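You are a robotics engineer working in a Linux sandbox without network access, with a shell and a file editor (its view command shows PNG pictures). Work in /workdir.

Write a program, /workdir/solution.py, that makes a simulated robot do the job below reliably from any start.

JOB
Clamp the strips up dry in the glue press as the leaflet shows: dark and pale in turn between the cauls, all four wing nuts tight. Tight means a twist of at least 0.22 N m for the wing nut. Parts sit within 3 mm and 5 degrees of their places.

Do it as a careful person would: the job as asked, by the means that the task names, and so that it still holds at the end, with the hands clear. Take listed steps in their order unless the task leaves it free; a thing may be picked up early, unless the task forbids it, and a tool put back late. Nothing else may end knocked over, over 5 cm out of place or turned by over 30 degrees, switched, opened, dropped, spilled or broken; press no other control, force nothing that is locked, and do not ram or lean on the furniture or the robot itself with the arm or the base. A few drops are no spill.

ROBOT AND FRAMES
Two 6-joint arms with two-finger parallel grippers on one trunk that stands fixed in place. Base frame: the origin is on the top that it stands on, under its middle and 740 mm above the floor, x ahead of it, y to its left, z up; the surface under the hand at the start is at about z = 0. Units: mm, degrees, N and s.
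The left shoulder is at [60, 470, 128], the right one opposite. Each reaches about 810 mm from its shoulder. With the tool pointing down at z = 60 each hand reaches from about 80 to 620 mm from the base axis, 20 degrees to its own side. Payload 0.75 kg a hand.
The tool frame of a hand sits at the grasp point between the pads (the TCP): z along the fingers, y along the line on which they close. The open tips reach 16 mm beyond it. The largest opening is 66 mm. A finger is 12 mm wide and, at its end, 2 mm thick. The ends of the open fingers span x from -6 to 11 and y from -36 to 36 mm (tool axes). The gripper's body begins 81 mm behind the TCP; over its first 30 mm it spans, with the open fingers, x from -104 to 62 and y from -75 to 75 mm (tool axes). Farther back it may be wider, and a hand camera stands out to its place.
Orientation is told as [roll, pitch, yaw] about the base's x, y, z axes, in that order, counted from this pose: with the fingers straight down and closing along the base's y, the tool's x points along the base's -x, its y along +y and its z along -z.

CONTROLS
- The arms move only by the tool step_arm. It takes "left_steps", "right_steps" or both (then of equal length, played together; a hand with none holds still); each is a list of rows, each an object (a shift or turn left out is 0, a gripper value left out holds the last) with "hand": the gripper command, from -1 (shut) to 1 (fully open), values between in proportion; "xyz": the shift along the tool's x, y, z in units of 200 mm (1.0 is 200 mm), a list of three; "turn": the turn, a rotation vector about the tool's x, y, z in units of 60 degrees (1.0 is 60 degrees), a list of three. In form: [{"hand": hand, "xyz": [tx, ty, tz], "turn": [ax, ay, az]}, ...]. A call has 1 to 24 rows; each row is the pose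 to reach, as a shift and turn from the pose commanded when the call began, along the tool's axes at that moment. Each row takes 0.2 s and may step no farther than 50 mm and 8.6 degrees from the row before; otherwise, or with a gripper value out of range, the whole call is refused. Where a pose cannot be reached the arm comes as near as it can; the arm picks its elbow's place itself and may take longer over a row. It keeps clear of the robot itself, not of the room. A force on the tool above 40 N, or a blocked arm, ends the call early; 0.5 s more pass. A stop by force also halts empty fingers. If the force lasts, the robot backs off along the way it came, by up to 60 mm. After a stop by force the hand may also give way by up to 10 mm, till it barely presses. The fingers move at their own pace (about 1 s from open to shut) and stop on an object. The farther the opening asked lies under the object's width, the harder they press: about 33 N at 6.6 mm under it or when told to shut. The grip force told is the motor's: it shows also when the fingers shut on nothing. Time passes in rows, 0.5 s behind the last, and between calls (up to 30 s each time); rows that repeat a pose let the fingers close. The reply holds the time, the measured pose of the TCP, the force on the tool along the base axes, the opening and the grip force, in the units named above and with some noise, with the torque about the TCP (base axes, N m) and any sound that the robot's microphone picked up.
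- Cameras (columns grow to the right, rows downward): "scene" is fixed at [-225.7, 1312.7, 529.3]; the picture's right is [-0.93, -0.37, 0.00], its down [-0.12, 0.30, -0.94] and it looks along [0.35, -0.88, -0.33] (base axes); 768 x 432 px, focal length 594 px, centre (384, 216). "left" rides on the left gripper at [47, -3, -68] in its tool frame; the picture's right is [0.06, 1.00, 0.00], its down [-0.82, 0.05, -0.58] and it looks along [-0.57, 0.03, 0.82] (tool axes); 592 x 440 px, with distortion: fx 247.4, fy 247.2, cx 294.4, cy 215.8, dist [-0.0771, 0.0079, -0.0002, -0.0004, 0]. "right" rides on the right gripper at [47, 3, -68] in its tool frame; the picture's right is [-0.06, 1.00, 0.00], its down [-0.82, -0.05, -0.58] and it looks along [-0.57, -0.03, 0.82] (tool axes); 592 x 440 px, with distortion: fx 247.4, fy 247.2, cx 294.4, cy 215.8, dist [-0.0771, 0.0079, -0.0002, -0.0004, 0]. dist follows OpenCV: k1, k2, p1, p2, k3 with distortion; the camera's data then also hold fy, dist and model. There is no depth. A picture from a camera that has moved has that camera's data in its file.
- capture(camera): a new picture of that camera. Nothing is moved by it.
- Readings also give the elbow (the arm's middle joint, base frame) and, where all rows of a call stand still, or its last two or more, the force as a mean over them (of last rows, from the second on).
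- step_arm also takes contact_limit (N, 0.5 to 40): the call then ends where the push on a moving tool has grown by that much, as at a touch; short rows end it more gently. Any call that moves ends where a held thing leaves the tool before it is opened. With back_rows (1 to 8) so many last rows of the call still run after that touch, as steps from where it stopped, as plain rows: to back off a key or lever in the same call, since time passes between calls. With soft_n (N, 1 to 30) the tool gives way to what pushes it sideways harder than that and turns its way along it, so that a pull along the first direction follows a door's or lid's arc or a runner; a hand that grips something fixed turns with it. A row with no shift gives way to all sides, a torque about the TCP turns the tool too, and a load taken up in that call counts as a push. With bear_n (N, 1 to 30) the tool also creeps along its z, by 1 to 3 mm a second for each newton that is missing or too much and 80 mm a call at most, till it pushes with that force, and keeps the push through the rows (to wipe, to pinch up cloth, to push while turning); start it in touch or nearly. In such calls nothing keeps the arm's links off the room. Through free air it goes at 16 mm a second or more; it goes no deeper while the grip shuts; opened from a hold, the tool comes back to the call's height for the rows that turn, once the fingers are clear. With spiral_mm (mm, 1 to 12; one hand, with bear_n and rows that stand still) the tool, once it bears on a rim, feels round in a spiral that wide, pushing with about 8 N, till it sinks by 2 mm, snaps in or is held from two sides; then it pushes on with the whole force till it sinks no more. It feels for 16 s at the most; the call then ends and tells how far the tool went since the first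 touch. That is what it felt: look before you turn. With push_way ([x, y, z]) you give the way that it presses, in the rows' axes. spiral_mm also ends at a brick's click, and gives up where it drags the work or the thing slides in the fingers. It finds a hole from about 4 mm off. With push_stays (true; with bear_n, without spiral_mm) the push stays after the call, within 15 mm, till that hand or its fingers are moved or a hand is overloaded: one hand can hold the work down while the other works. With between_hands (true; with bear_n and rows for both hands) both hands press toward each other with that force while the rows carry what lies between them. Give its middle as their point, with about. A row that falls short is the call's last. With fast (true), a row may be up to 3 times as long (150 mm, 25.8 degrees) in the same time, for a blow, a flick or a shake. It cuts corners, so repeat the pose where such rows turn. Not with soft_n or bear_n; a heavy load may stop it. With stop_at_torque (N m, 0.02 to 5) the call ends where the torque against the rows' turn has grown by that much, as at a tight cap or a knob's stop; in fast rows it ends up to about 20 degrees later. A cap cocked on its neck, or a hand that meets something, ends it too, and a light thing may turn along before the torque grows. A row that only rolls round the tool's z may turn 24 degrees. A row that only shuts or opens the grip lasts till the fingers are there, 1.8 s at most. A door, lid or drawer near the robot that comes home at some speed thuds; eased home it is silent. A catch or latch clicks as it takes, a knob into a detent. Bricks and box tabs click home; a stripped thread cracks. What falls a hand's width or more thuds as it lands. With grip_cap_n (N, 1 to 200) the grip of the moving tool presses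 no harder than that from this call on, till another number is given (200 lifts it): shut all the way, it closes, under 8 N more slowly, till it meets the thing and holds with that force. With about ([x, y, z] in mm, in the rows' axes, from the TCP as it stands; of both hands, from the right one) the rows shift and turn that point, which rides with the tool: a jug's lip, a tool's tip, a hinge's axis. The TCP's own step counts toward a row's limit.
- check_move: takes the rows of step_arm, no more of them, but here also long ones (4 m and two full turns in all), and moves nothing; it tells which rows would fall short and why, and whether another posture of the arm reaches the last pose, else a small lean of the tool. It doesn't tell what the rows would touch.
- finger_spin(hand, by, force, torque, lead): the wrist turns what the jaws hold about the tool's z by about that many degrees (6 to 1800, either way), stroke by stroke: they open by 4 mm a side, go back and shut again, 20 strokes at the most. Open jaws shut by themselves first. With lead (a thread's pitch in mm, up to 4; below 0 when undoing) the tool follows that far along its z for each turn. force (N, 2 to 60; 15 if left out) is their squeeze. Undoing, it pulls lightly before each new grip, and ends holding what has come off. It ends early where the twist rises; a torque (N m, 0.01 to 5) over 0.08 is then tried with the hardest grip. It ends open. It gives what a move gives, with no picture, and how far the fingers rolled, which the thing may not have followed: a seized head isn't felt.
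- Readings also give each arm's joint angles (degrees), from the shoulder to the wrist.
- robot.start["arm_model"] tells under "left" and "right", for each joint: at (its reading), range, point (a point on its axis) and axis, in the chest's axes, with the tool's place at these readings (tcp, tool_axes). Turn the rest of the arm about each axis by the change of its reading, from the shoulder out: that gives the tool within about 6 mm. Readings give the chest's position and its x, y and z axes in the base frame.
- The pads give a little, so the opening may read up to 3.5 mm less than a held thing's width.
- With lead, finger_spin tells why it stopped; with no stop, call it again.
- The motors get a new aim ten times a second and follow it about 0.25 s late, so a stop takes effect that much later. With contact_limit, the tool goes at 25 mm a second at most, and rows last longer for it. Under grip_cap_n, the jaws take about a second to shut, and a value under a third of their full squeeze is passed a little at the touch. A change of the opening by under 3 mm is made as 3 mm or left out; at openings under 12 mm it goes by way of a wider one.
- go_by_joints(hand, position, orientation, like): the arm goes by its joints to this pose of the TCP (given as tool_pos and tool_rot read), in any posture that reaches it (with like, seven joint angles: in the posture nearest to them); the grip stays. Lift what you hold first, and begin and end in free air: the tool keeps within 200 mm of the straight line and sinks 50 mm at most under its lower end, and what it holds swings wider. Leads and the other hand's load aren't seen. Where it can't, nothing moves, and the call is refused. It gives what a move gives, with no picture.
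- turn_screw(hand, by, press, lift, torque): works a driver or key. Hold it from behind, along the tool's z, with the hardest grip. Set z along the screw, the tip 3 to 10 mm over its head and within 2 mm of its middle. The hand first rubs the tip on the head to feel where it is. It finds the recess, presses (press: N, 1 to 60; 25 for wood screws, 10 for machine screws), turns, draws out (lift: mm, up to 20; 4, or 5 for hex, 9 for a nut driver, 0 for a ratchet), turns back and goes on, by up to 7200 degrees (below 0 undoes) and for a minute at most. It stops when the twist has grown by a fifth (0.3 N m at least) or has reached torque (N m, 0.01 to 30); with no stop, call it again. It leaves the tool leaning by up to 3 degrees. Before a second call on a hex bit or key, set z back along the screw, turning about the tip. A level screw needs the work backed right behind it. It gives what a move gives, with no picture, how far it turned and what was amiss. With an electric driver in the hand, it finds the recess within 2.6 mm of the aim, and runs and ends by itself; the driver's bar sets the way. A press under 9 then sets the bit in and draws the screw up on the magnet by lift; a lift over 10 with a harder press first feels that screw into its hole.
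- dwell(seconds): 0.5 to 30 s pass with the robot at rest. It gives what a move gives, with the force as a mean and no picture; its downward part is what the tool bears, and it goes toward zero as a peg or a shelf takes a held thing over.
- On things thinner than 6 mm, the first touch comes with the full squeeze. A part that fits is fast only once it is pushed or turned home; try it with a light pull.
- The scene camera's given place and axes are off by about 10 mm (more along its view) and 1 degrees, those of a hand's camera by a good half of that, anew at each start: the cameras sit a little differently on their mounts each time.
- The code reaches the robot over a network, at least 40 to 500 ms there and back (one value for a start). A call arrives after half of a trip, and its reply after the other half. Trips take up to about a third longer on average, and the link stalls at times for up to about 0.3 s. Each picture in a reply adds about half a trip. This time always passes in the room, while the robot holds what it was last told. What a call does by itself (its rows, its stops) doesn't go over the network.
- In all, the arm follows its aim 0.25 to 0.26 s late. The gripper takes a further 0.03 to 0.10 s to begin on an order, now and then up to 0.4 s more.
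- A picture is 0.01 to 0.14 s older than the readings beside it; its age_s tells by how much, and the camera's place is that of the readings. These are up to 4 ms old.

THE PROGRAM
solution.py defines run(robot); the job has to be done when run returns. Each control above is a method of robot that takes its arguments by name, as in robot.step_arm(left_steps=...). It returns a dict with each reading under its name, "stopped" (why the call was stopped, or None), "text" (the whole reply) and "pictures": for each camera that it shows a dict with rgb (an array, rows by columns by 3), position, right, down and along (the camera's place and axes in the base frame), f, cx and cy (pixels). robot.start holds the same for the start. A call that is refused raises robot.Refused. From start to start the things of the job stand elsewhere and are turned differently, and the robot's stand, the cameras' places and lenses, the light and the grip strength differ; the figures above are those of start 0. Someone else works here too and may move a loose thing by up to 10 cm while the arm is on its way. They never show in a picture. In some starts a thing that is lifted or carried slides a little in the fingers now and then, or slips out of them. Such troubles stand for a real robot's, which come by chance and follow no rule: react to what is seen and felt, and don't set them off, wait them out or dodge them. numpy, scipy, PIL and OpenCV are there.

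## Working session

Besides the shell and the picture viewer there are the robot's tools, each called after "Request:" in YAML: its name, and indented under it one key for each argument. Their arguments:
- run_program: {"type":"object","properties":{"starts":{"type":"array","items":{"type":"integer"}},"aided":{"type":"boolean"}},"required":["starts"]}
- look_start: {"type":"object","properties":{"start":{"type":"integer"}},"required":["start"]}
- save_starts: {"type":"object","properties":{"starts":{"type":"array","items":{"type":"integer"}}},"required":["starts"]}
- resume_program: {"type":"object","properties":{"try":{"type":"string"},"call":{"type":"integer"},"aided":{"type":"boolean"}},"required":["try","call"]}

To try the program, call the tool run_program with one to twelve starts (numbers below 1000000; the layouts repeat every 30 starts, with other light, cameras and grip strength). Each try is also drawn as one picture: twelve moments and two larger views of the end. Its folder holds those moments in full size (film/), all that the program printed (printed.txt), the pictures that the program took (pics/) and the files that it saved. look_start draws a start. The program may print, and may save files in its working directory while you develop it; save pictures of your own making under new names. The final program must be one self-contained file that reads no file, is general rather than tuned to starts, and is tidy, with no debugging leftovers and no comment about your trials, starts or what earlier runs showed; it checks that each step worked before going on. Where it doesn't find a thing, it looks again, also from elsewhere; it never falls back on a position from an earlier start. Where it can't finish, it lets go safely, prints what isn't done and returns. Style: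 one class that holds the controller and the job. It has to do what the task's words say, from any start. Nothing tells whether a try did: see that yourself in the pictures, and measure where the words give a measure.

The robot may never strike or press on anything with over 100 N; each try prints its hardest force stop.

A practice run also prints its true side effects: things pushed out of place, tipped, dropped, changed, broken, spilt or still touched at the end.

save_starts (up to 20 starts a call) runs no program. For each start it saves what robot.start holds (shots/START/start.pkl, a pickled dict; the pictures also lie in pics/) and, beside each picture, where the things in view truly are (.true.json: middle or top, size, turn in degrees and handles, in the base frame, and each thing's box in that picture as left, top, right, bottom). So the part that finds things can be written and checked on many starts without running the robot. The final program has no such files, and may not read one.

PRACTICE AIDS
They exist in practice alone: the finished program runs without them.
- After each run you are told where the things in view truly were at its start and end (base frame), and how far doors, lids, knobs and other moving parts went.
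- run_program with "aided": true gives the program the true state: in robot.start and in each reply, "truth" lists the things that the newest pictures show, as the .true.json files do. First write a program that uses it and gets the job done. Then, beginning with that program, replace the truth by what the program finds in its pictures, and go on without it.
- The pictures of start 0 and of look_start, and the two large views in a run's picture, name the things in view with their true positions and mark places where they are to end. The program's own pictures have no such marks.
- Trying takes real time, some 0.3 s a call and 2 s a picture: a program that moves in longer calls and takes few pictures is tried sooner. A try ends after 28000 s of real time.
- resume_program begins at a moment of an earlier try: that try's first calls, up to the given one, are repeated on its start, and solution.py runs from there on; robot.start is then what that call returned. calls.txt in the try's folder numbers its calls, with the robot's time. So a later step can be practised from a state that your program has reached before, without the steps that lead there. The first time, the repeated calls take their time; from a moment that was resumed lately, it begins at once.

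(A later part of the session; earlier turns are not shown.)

```bash
cd /workdir; ls; ls runs; wc -l src/*; cat dev/x9.py
```

```text
dev
job.py
pics
runs
shots
solution.py
src
src_028
start0
v
002_start1
003_start0
004_start0
004_start3
005_start3
006_start3
007_start0
008_start0
009_start0
010_start0
011_start0
012_start0
013_start0
014_start0
015_start0
016_start0
017_start0
018_start0
019_start0
020_start0
021_start0
022_start0
023_start1
023_start2
023_start3
024_start3
025_start10
025_start11
025_start4
025_start5
025_start6
025_start7
025_start8
025_start9
026_start0
027_start0
028_start1
028_start2
028_start3
028_start6
029_start1
030_start6
031_start6
032_start6
  192 src/p1_geometry.py
  223 src/p2_shapes.py
  231 src/p3_state.py
  187 src/p4_vision.py
  121 src/p5_motion.py
  143 src/p6_plan.py
  232 src/p7_find.py
  212 src/p8_handle.py
  261 src/p9_job.py
 1802 total
nut=[t for t in s.named('wing nut') if not t.placed][0]; arm=s.arms[1]
s.measure(s.look(arm),nut)
def do(ways):
    for k in range(4):
        plan=s.plan(nut,*ways())
        if s.approach(plan): break
    s.pick(plan); return plan
def laydown():
    if lean(nut.pose)<45:
        s.put_down(do(lambda:(nut_grips(), s.table_goals(NUT,[(turned(x=a),range(0,360,20),abs(a-90)/10) for a in (80,90)]))))
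def hub(short):
    def ways():
        lying = turned(z=-heading(nut.pose[:, 2])) @ shifted(nut.pose, -nut.pose[:3, 3])
        goals=[make_goal(shifted(p,apply(s.rack.pose,(x,y,RACK_TOP))),35,0,(spin/20)**2,False) for x,y in ((-28,-135),(22,-135)) for spin in range(-30,31,10) for e in (90,270) for p in resting(NUT,turned(y=short)@turned(z=e+spin),range(0,360,15))]
        about=inverse(lying); return [make_grip(5.5*UP+7*about[:3,2],f,t,11,19,(t/30)**2,0,about) for f in (90,270) for t in range(-40,51,10)],goals
    plan=do(ways); pose=plan.goal.pose; a=plan.arm; tool=pose@plan.grip
    s.travel(a, shifted(tool,35*UP)); s.check_hold(nut)
    low=apply(tool@nut.pose,NUT.corners)[:,2].min()-RACK_TOP; tool=shifted(tool,-low*UP)
    s.glide(a,shifted(tool,8*UP),10); s.settle(a,shifted(tool,8*UP),1.5,tries=2); s.glide(a,shifted(tool,-1*UP),5,free=False); h=s.tool(a)[2,3]-tool[2,3]; s.look(a)
    s.set_fingers(a,19); s.rest(nut,frame(apply(pose,(0,0,0))*(1,1,0)+RACK_TOP*UP,(0,0,heading(pose[:,0]))),4,8); s.look(a)
    s.glide(a,s.tool(a)@frame((0,0,-25)),6); s.look(a); s.rise(a,25)
    f=s.measure(s.look(a),nut,FAIR)
    if not f: s.find_again(nut)
    print('>> hub',short,'h %.1f'%h,f and f.twist,'lean %.0f'%lean(nut.pose),(inverse(s.rack.pose)@nut.pose)[:3,3],s.robot.n)
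def wing(tilt):
    def ways():
        lying = turned(z=-heading(nut.pose[:, 2])) @ shifted(nut.pose, -nut.pose[:3, 3])
        ab=inverse(turned(y=90) @ turned(z=math.copysign(90, lying[1, 0])))
        return [make_grip((0,0,15.5),f,t,46,53,0,12,ab,2) for f in (0,180) for t in (tilt,-tilt)],[make_goal(nut.pose,30,final=False)]
    for k in range(4):
        plan=s.plan(nut,*ways())
        if s.approach(plan): break
    s.glide(arm, shifted(s.pick_pose(plan), 20 * UP), width=plan.opening); s.measure(s.look(arm),nut)
    tool=s.pick_pose(plan)
    s.settle(arm, shifted(tool, 16 * UP), 1.2, tries=2); s.glide(arm, shifted(tool, 3 * UP), 8); s.glide(arm, tool, 8); s.settle(arm, tool, 0.8, tries=3)
    s.glide(arm, shifted(tool, -5 * UP), 4, free=False); h=s.tool(arm)[2,3]-tool[2,3]
    s.set_fingers(arm,0); w=arm.width; s.look(arm)
    pose = inverse(s.tool(arm)) @ nut.pose; nut.holder,nut.plan=arm,plan; plan.origin=nut.pose
    s.assume(nut, pose, (0.8, 1, 0.8, 5, 1.5, 1.5), apply(inverse(pose), PINCH))
    s.rise(arm,35); f=s.measure(s.look(arm),nut,FAINT,SLIPS)
    print('>> wing tilt',tilt,'h %.1f'%h,'w',w,arm.width,f and f.twist, 'tips',apply(nut.pose,[(23,0,15.5),(-23,0,15.5)]).ravel())
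    plan.goal=make_goal(plan.origin,30,final=False); s.put_down(plan)
for f,a in [(hub,35),(hub,35),(hub,38),(wing,35),(wing,20),(wing,40),(hub,35)]:
    try: laydown(); f(a)
    except Trouble as e: print('>>',a,e); s.recover()
```

```bash
cd /workdir; cat src/p1_geometry.py src/p2_shapes.py
```

```text
"""Clamp dark and pale strips up dry in the glue press.

The arms read their own place poorly, so the hand cameras do the measuring: the
edges of known shapes are fitted to each picture, and one Kalman filter holds the
errors of both arms and the poses of all parts.  Lengths are in mm, angles in
degrees, poses are 4 x 4 matrices, and a twist is a shift followed by a turn.
"""
import contextlib
import itertools
import math
from types import SimpleNamespace

import cv2
import numpy as np
from scipy.ndimage import gaussian_filter1d
from scipy.spatial import ConvexHull
from scipy.spatial.transform import Rotation

RAD = math.pi / 180
UP = np.array([0.0, 0.0, 1.0])


class Trouble(Exception):
    """A step did not work; the message says which."""


class NoWay(Trouble):
    """A move could not be planned; nothing has moved."""


class Record(SimpleNamespace):
    """Plain data that is compared by identity."""

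    __eq__, __ne__, __hash__ = object.__eq__, object.__ne__, object.__hash__


# ---------------------------------------------------------------- geometry

def frame(position=(0, 0, 0), turn=(0, 0, 0)):
    pose = np.eye(4)
    pose[:3, :3] = cv2.Rodrigues(np.asarray(turn, float) * RAD)[0]
    pose[:3, 3] = position
    return pose


def turned(x=0, y=0, z=0):
    return frame(turn=(x, y, z))


def shifted(pose, shift):
    pose = pose.copy()
    pose[:3, 3] += shift
    return pose


def twisted(pose, twist, pivot):
    """The pose turned about a point and shifted, all in its parent's frame."""
    return frame(pivot + twist[:3], twist[3:]) @ shifted(pose, -pivot)


def inverse(pose):
    result = np.eye(4)
    result[:3, :3] = pose[:3, :3].T
    result[:3, 3] = -pose[:3, 3] @ pose[:3, :3]
    return result


def apply(pose, points):
    return np.asarray(points, float) @ pose[:3, :3].T + pose[:3, 3]


def turn_between(start, end):
    return Rotation.from_matrix(end[:3, :3] @ start[:3, :3].T).as_rotvec(degrees=True)


def blend(start, end, share):
    twist = np.r_[end[:3, 3] - start[:3, 3], turn_between(start, end)]
    return twisted(start, share * twist, start[:3, 3])


def size(vector):
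    return float(np.linalg.norm(vector))


def unit(vector):
    return np.asarray(vector, float) / size(vector)


def heading(vector):
    return math.atan2(vector[1], vector[0]) / RAD


def lean(pose):
    """How far the z axis of a pose is from the vertical."""
    return math.acos(min(1.0, abs(pose[2, 2]))) / RAD


def lever(axes, origin, centre):
    """Matrix that restates a twist about origin, along axes, as one about centre."""
    matrix = np.zeros((6, 6))
    matrix[:3, :3] = matrix[3:, 3:] = axes
    matrix[:3, 3:] = np.cross(axes.T, centre - origin).T * RAD
    return matrix


def project(view, points):
    """Pixels of base-frame points; those out of the lens's field go far outside."""
    local = apply(inverse(view.camera), points)
    depth = np.maximum(local[..., 2], 1.0)
    x, y = np.clip(local[..., 0] / depth, -3, 3), np.clip(local[..., 1] / depth, -3, 3)
    r = x * x + y * y
    k1, k2, p1, p2, k3 = view.distortion
    gain = 1 + r * (k1 + r * (k2 + r * k3))
    u = x * gain + 2 * p1 * x * y + p2 * (r + 2 * x * x)
    v = y * gain + 2 * p2 * x * y + p1 * (r + 2 * y * y)
    pixels = np.stack([u, v], -1) * view.focal + view.centre
    pixels[local[..., 2] < 10] = -1e3
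    return pixels


def in_picture(view, pixels, border=5):
    return ((pixels > border) & (pixels < np.array(view.rgb.shape[1::-1]) - 1 - border)).all(-1)


def sample(image, pixels):
    pixels = pixels.astype(np.float32)
    return cv2.remap(image, pixels[..., 0], pixels[..., 1], cv2.INTER_LINEAR,
                     borderMode=cv2.BORDER_REPLICATE)


# -------------------------------------------------------------------- arms

UPPER_ARM, FOREARM, HAND_LENGTH = (60.0, 0.0, 300.0), 300.0, 200.0
REACH = 603.0
JOINT_LOW = np.array([-120, -100, 12, -120, 12, -170])
JOINT_HIGH = np.array([120, 67, 170, 120, 122, 170])
TOOL_DOWN = turned(y=180)
FLANGE = frame((HAND_LENGTH, 0, 0), (0, 90, 0))
PINCH = np.array([4.0, 0.0, 12.0])
FINGERTIP = 15.5
OPEN = 66.0


def joint_frames(side, q):
    """Frames of the six joints and of the tool, seen from the shoulder."""
    links = [turned(z=-side * q[0]), turned(y=q[1]), frame(UPPER_ARM, (0, q[2] - 90, 0)),
             frame((FOREARM, 0, 0), (-side * q[3], 0, 0)), turned(y=q[4]),
             turned(x=-side * q[5]), FLANGE]
    return list(itertools.accumulate(links, np.matmul))


def joint_twists(side, frames, centre):
    """Twist about centre that one degree of each joint gives, one to a column."""
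    axes = np.array([sign * pose[:3, axis] for pose, axis, sign in
                     zip(frames, (2, 1, 1, 0, 1, 0), (-side, 1, 1, -side, 1, -side))])
    origins = np.array([pose[:3, 3] for pose in frames[:6]])
    return np.hstack([np.cross(axes, centre - origins) * RAD, axes]).T


def joint_angles(side, tool):
    """Elbow-up joint angles for a tool pose seen from the shoulder, and the stretch."""
    x, y, z = tool[:3, 3] - HAND_LENGTH * tool[:3, 2]
    upper, crank = size(UPPER_ARM), math.atan2(UPPER_ARM[0], UPPER_ARM[2])
    stretch = math.sqrt(x * x + y * y + z * z)
    bend = math.acos(max(-1, min(1, (stretch ** 2 - upper ** 2 - FOREARM ** 2) / (2 * upper * FOREARM))))
    swing = math.atan2(y, x)
    shoulder = (math.atan2(math.hypot(x, y), z) - crank
                - math.atan2(FOREARM * math.sin(bend), upper + FOREARM * math.cos(bend)))
    forearm = turned(z=swing / RAD) @ turned(y=(shoulder + bend + crank) / RAD - 90)
    wrist = forearm[:3, :3].T @ tool[:3, :3] @ FLANGE[:3, :3].T
    q = [-side * swing, shoulder, bend + crank, -side * math.atan2(wrist[1, 0], -wrist[2, 0]),
         math.acos(max(-1, min(1, wrist[0, 0]))), -side * math.atan2(wrist[0, 1], wrist[0, 2])]
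    return np.array(q) / RAD, stretch


def joint_lag(side, q):
    """How far each joint sags under the arm's weight, and how far friction holds it back."""
    frames = joint_frames(side, q)
    masses = ((frames[2][:3, 3], 0.8), (frames[3][:3, 3], 0.5), (apply(frames[6], (-15, 0, -110)), 0.9))
    torque = np.zeros(6)
    for (point, mass), carried_by in zip(masses, (2, 3, 6)):
        torque[:carried_by] -= joint_twists(side, frames, point)[2, :carried_by] / RAD * mass * 9.81e-3
    sag = torque * (0, 0.11, 0.2, 0.5, 0.6, 0)
    friction = np.abs(torque) * (0, 0.07, 0.1, 0, 0.1, 0) + (0.2, 0.06, 0.08, 0.13, 0.08, 0.3)
    return sag, friction


def hand_pose(position, facing=0, tilt=0):
    """Tool pose with the camera looking toward facing and the fingers tilted that way."""
    return frame(position, (0, 0, facing)) @ turned(y=-tilt) @ TOOL_DOWN


# ------------------------------------------------------------------ shapes
# An edge is a row of samples: point, tangent, the way to its darker side, weight.

def line(start, end, darker=(0, 0, 0), weight=1.0):
    start, end = np.array(start, float), np.array(end, float)
    length, tangent = size(end - start), unit(end - start)
    trim = min(1.5, length / 4)
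    along = np.linspace(trim, length - trim, int(length) + 1)[:, None]
    return np.hstack([start + along * tangent, np.tile(np.r_[tangent, darker, weight], (len(along), 1))])


def ring(centre, radius, darker=0, weight=1.0):
    """A level circle; darker is 1 for its outside, -1 for its inside, 0 if unknown."""
    angles = np.linspace(0, 2 * math.pi, int(radius * 8), endpoint=False)
    out = np.c_[np.cos(angles), np.sin(angles), 0 * angles]
    return np.c_[centre + radius * out, np.cross(UP, out), darker * out, np.full(len(out), weight)]


def outline(length, width, z):
    a, b = length / 2, width / 2
    return ([line((-a, s * b, z), (a, s * b, z), (0, s, 0)) for s in (1, -1)]
            + [line((s * a, -b, z), (s * a, b, z), (s, 0, 0), max(1, a / b / 2)) for s in (1, -1)])


def box(xs, ys, zs):
    return np.array(list(itertools.product(xs, ys, zs)), float)


def post(x, y, radius, zs):
    return np.array([(x + radius * math.cos(a), y + radius * math.sin(a), z)
                     for a in np.arange(12) * math.pi / 6 for z in zs])


def make_shape(solids, edges=(), rounds=(), spacing=5.0):
    """Convex solids given by their corners, sharp edges, and upright cones (x, y, r0, z0, r1, z1)."""
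    hulls, cloud = [ConvexHull(corners) for corners in solids], []
    for hull in hulls:
        for a, b, c in hull.points[hull.simplices]:
            steps = np.linspace(0, 1, int(max(size(b - a), size(c - a), size(c - b)) / spacing) + 2)
            s, t = (grid.reshape(-1, 1) for grid in np.meshgrid(steps, steps))
            cloud.append((a + s * (b - a) + t * (c - a))[(s + t)[:, 0] < 1.001])
    cloud, corners = np.vstack(cloud), np.vstack(solids)
    cloud = cloud[np.unique(np.round(cloud / (0.7 * spacing)), axis=0, return_index=True)[1]]
    centre = (corners.min(0) + corners.max(0)) / 2
    return Record(planes=[np.unique(np.round(hull.equations, 4), axis=0) for hull in hulls],
                  bounds=[(hull.min_bound, hull.max_bound) for hull in hulls],
                  corners=corners, cloud=np.vstack([cloud, corners]), centre=centre,
                  radius=np.linalg.norm(corners - centre, axis=1).max(),
                  edges=np.vstack([np.zeros((0, 10)), *edges]), rounds=rounds)


def resting(shape, attitude, yaws):
    """Poses in which a shape rests on the table with its middle over the origin."""
    pose = shifted(attitude, -apply(attitude, shape.centre))
    return [turned(z=yaw) @ shifted(pose, -apply(pose, shape.corners)[:, 2].min() * UP) for yaw in yaws]


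def plank_shape(length, width, thickness, hole_at, hole):
    half = thickness / 2
    holes = [ring((s * hole_at, 0, half), hole, -1, 3) for s in (1, -1)]
    shape = make_shape([box((-length / 2, length / 2), (-width / 2, width / 2), (-half, half))],
                       outline(length, width, half) + holes)
    shape.width, shape.thickness = width, thickness
    shape.keys = np.array([(hole_at, 0, -half), (-hole_at, 0, -half)])
    shape.rests = resting(shape, np.eye(4), range(0, 180, 3))
    shape.face = box(np.linspace(-0.3, 0.3, 13) * length, np.linspace(-0.3, 0.3, 5) * width, [half])
    return shape


def nut_shape():
    wing = [(8, 11), (14.5, 22.5), (19.5, 23), (23, 19.5), (23, 11.5), (12, 3), (9, 2.5)]
    solids = [post(0, 0, 9, (0, 11))]
    edges = [ring((0, 0, z), radius, darker) for z in (0, 11) for radius, darker in ((9, 0), (4, -1))]
    for s in (1, -1):
        solids.append(np.array([(s * r, y, z) for r, z in wing for y in (2, -2)]))
        edges += [line((s * a[0], y, a[1]), (s * b[0], y, b[1])) for y in (2, -2) for a, b in zip(wing, wing[1:])]
    shape = make_shape(solids, edges, [(0, 0, 9, 0, 9, 11)], 3.0)
    shape.keys = np.zeros((1, 3))
    shape.rests = resting(shape, np.eye(4), range(0, 180, 10))
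    for tipped, rolled in ((90, 0), (90, 19), (90, -19), (120, 0)):
        shape.rests += resting(shape, turned(x=tipped) @ turned(z=rolled), range(0, 360, 12))
    shape.face = np.vstack([post(0, 0, 6.5, [5.5]), box((-19, -15, 15, 19), [0], (12, 16))])
    return shape


def pin_shape():
    ends = np.vstack([post(0, 0, 3.4, (-51, 51)), post(0, 0, 5, (-45, 45))])
    shape = make_shape([ends], [ring((0, 0, -51), 3.5, 1, 3), ring((0, 0, 51), 3.5)],
                       [(0, 0, 5, -44, 5, 44), (0, 0, 3.5, -51, 5, -45), (0, 0, 5, 45, 3.5, 51)], 3.0)
    shape.keys = np.array([(0, 0, -51.0), (0, 0, 51.0)])
    shape.rests = resting(shape, turned(y=90), range(0, 180, 3))
    shape.face = box([0], [0], range(-30, 45, 4))
    return shape


def washer_shape():
    shape = make_shape([post(0, 0, 14, (-1.5, 1.5))],
                       [ring((0, 0, 1.5), 14, 1), ring((0, 0, 1.5), 4.3, -1, 2)], spacing=3.0)
    shape.keys = np.array([(0, 0, -1.5)])
    shape.rests = resting(shape, np.eye(4), [0])
    shape.face = post(0, 0, 9, [1.5])
    return shape


def yawed(most, step):
    return [turned(z=yaw) for yaw in range(-most, most + 1, step)]


def finger_shape():
    """The finger on the tool's +y side, with the face of its tip at y = 0."""
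    tip, knuckle = box((-1.3, 8.5), (0, 1.8), [FINGERTIP]), box((-22.2, 20.2), (5.7, 26.2), [-42])
    return make_shape([np.vstack([tip, knuckle]), np.vstack([knuckle, box((-33, 33), (2, 28), (-58, -84))])])


PRESS_TOP, STUD_TOP, RACK_TOP, HOLE_DEPTH = 28.0, 141.5, 18.0, 22.0
PIN_TOP, STACK_TOP, BATTEN_TOP, WASHER_TOP = 108.5, 112.0, 128.0, 131.0
WING_SPAN, PITCH = 46.0, 1.25
STUDS = [(x, y) for y in (64, -64) for x in (-42, 42)]
PIN_HOLES = [(0, 88), (0, -88)]
RACK_ROW = (93, 31, -31, -93)

PRESS = make_shape(
    [box((-62, 62), (-125, 125), (0, PRESS_TOP))] + [post(x, y, 4, (PRESS_TOP, STUD_TOP)) for x, y in STUDS],
    outline(124, 250, PRESS_TOP) + [ring((x, y, PRESS_TOP), 5.5, -1, 3) for x, y in PIN_HOLES]
    + [ring((x, y, PRESS_TOP), 4, -1, 3) for x in (48, -48) for y in (110, -110)],
    [(x, y, 4, PRESS_TOP + 3, 4, STUD_TOP - 2) for x, y in STUDS])
RACK = make_shape([box((-50, 50), (-160, 160), (0, RACK_TOP)), box((-33, -23), (-112, 112), (RACK_TOP, 26))],
                  outline(100, 320, RACK_TOP))
LEAFLET = make_shape(
    [np.vstack([box((0, 155), (-210, 210), (0, 6)), box((150, 155), (-210, 210), [266])])],
    [line((0, -210, 6), (0, 210, 6), (-1, 0, 0))]
    + [line((0, s * 210, 6), (75, s * 210, 136), (0, s, 0), 2) for s in (1, -1)], spacing=8.0)
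MAST = make_shape([post(0, 0, 60, (0, 60)), np.vstack([post(0, 0, 35, [60]), post(-100, 0, 35, [500])])],
                  spacing=10.0)
ARM_FOOT = make_shape([post(0, 0, 115, (0, 22)), post(0, 0, 75, (22, 170))], spacing=10.0)
PALM = make_shape([box((-41, 26), (-78, 78), (-120, -82)), box((-24, 24), (-52, 52), (-84, -66)),
                   box((-38, 38), (-38, 38), (-235, -120)), box((-124, -40), (-23, 23), (-148, -94)),
                   box((43, 61), (-11, 11), (-88, -66))], spacing=10.0)
FINGER = finger_shape()
STRIP, CAUL = plank_shape(210, 44, 10, 88, 5.5), plank_shape(210, 44, 12, 88, 5.5)
BATTEN = plank_shape(116, 28, 16, 42, 5)
PIN, WASHER, NUT = pin_shape(), washer_shape(), nut_shape()


def finger_outline(width):
    """The edges of both fingers that stand out against a bright wall, in the tool frame."""
    edges = []
    for s in (1, -1):
        for start, end, darker in (((-3.31, 0.41, 10), (-19.68, 5.01, -35), (0, 1, 0)),
                                   ((9.65, 4.1, 10), (14.74, 14.74, -15), (0, -1, -1))):
            ends = (np.array([start, end]) + (0, width / 2, 0)) * (1, s, 1)
            edges.append(line(*ends, unit(darker) * (1, s, 1)))
    return Record(planes=[], edges=np.vstack(edges), rounds=(), centre=np.zeros(3), radius=60.0)


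def hand_parts(width):
    """The hand's solids as (pose in the tool frame, shape)."""
    finger = frame((0, width / 2, 0))
    return [(finger, FINGER), (np.diag([1, -1, 1, 1]) @ finger, FINGER), (np.eye(4), PALM)]


def limbs(rounds, eye):
    """The outlines that upright cones show to an eye."""
    edges = []
    for x, y, low_radius, low, high_radius, high in rounds:
        radius, way = low_radius + (high_radius - low_radius) * (eye[2] - low) / (high - low), eye[:2] - (x, y)
        for s in (1, -1) if abs(radius) < 0.8 * size(way) else ():
            out = turned(z=heading(way) + s * math.acos(radius / size(way)) / RAD)[:3, 0]
            edges.append(line((x, y, low) + low_radius * out, (x, y, high) + high_radius * out))
    return edges


def crossing(planes, eye, points, grow):
    """Where sight lines (0 at the eye, 1 at the point) enter and leave a solid; inf if they miss."""
    slope = (points - eye) @ planes[:, :3].T
    at = (grow - planes[:, :3] @ eye - planes[:, 3]) / np.where(np.abs(slope) < 1e-9, 1e-9, slope)
    enter, leave = np.where(slope < 0, at, -1e9).max(1), np.where(slope >= 0, at, 1e9).min(1)
    hit = (enter < leave) & (leave > 0)
    return np.where(hit, enter, np.inf), np.where(hit, leave, np.inf)


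def visible(eye, points, bodies):
    """Which points are neither hidden by a body nor seen close past its outline."""
    seen = np.ones(len(points), bool)
    lengths = np.linalg.norm(points - eye, axis=1)
    for pose, shape in bodies:
        offset = apply(pose, shape.centre) - eye
        along = np.clip((points - eye) @ offset / lengths, 0, lengths)
        near = np.flatnonzero(seen & (offset @ offset - along * (2 * (points - eye) @ offset / lengths - along)
                                      < (shape.radius + 2) ** 2))
        local_eye, local = apply(inverse(pose), eye), apply(inverse(pose), points[near])
        for planes in shape.planes if len(near) else ():
            seen[near] &= (((1 - crossing(planes, local_eye, local, -0.3)[0]) * lengths[near] < 0.5)
                           & (crossing(planes, local_eye, local, 1.5)[1] > 1))
    return seen


def seen_from_above(shape, pose):
    """Points on the edges that a shape shows from above, and the edge directions expected at them."""
    eye = apply(inverse(pose), 1000 * UP)
    edges = np.vstack([shape.edges, *limbs(shape.rounds, eye)])
    edges = edges[visible(eye, edges[:, :3], [(np.eye(4), shape)])]
    edges = edges[::max(1, len(edges) // 120)]
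    (tx, ty), darker = ((edges[:, k:k + 3] @ pose[:2, :3].T).T for k in (3, 6))
    either = ~edges[:, 6:9].any(1)
    wanted = np.c_[-darker.T, either * (ty * ty - tx * tx), either * -2 * tx * ty]
    return apply(pose, edges[:, :3]), wanted * edges[:, 9:] / edges[:, 9].sum()


def gap_to(cloud, parts, most=30.0):
    """The least distance from a cloud of points to solids given as (pose, shape)."""
    gap = most
    for pose, shape in parts:
        offsets = cloud - apply(pose, shape.centre)
        local = apply(inverse(pose), cloud[np.einsum("ij,ij->i", offsets, offsets) < (shape.radius + most) ** 2])
        for planes, (low, high) in zip(shape.planes, shape.bounds):
            margin = max(gap, 0)
            near = local[((local > low - margin) & (local < high + margin)).all(1)]
            if len(near):
                gap = min(gap, (near @ planes[:, :3].T + planes[:, 3]).max(1).min())
    return gap
```

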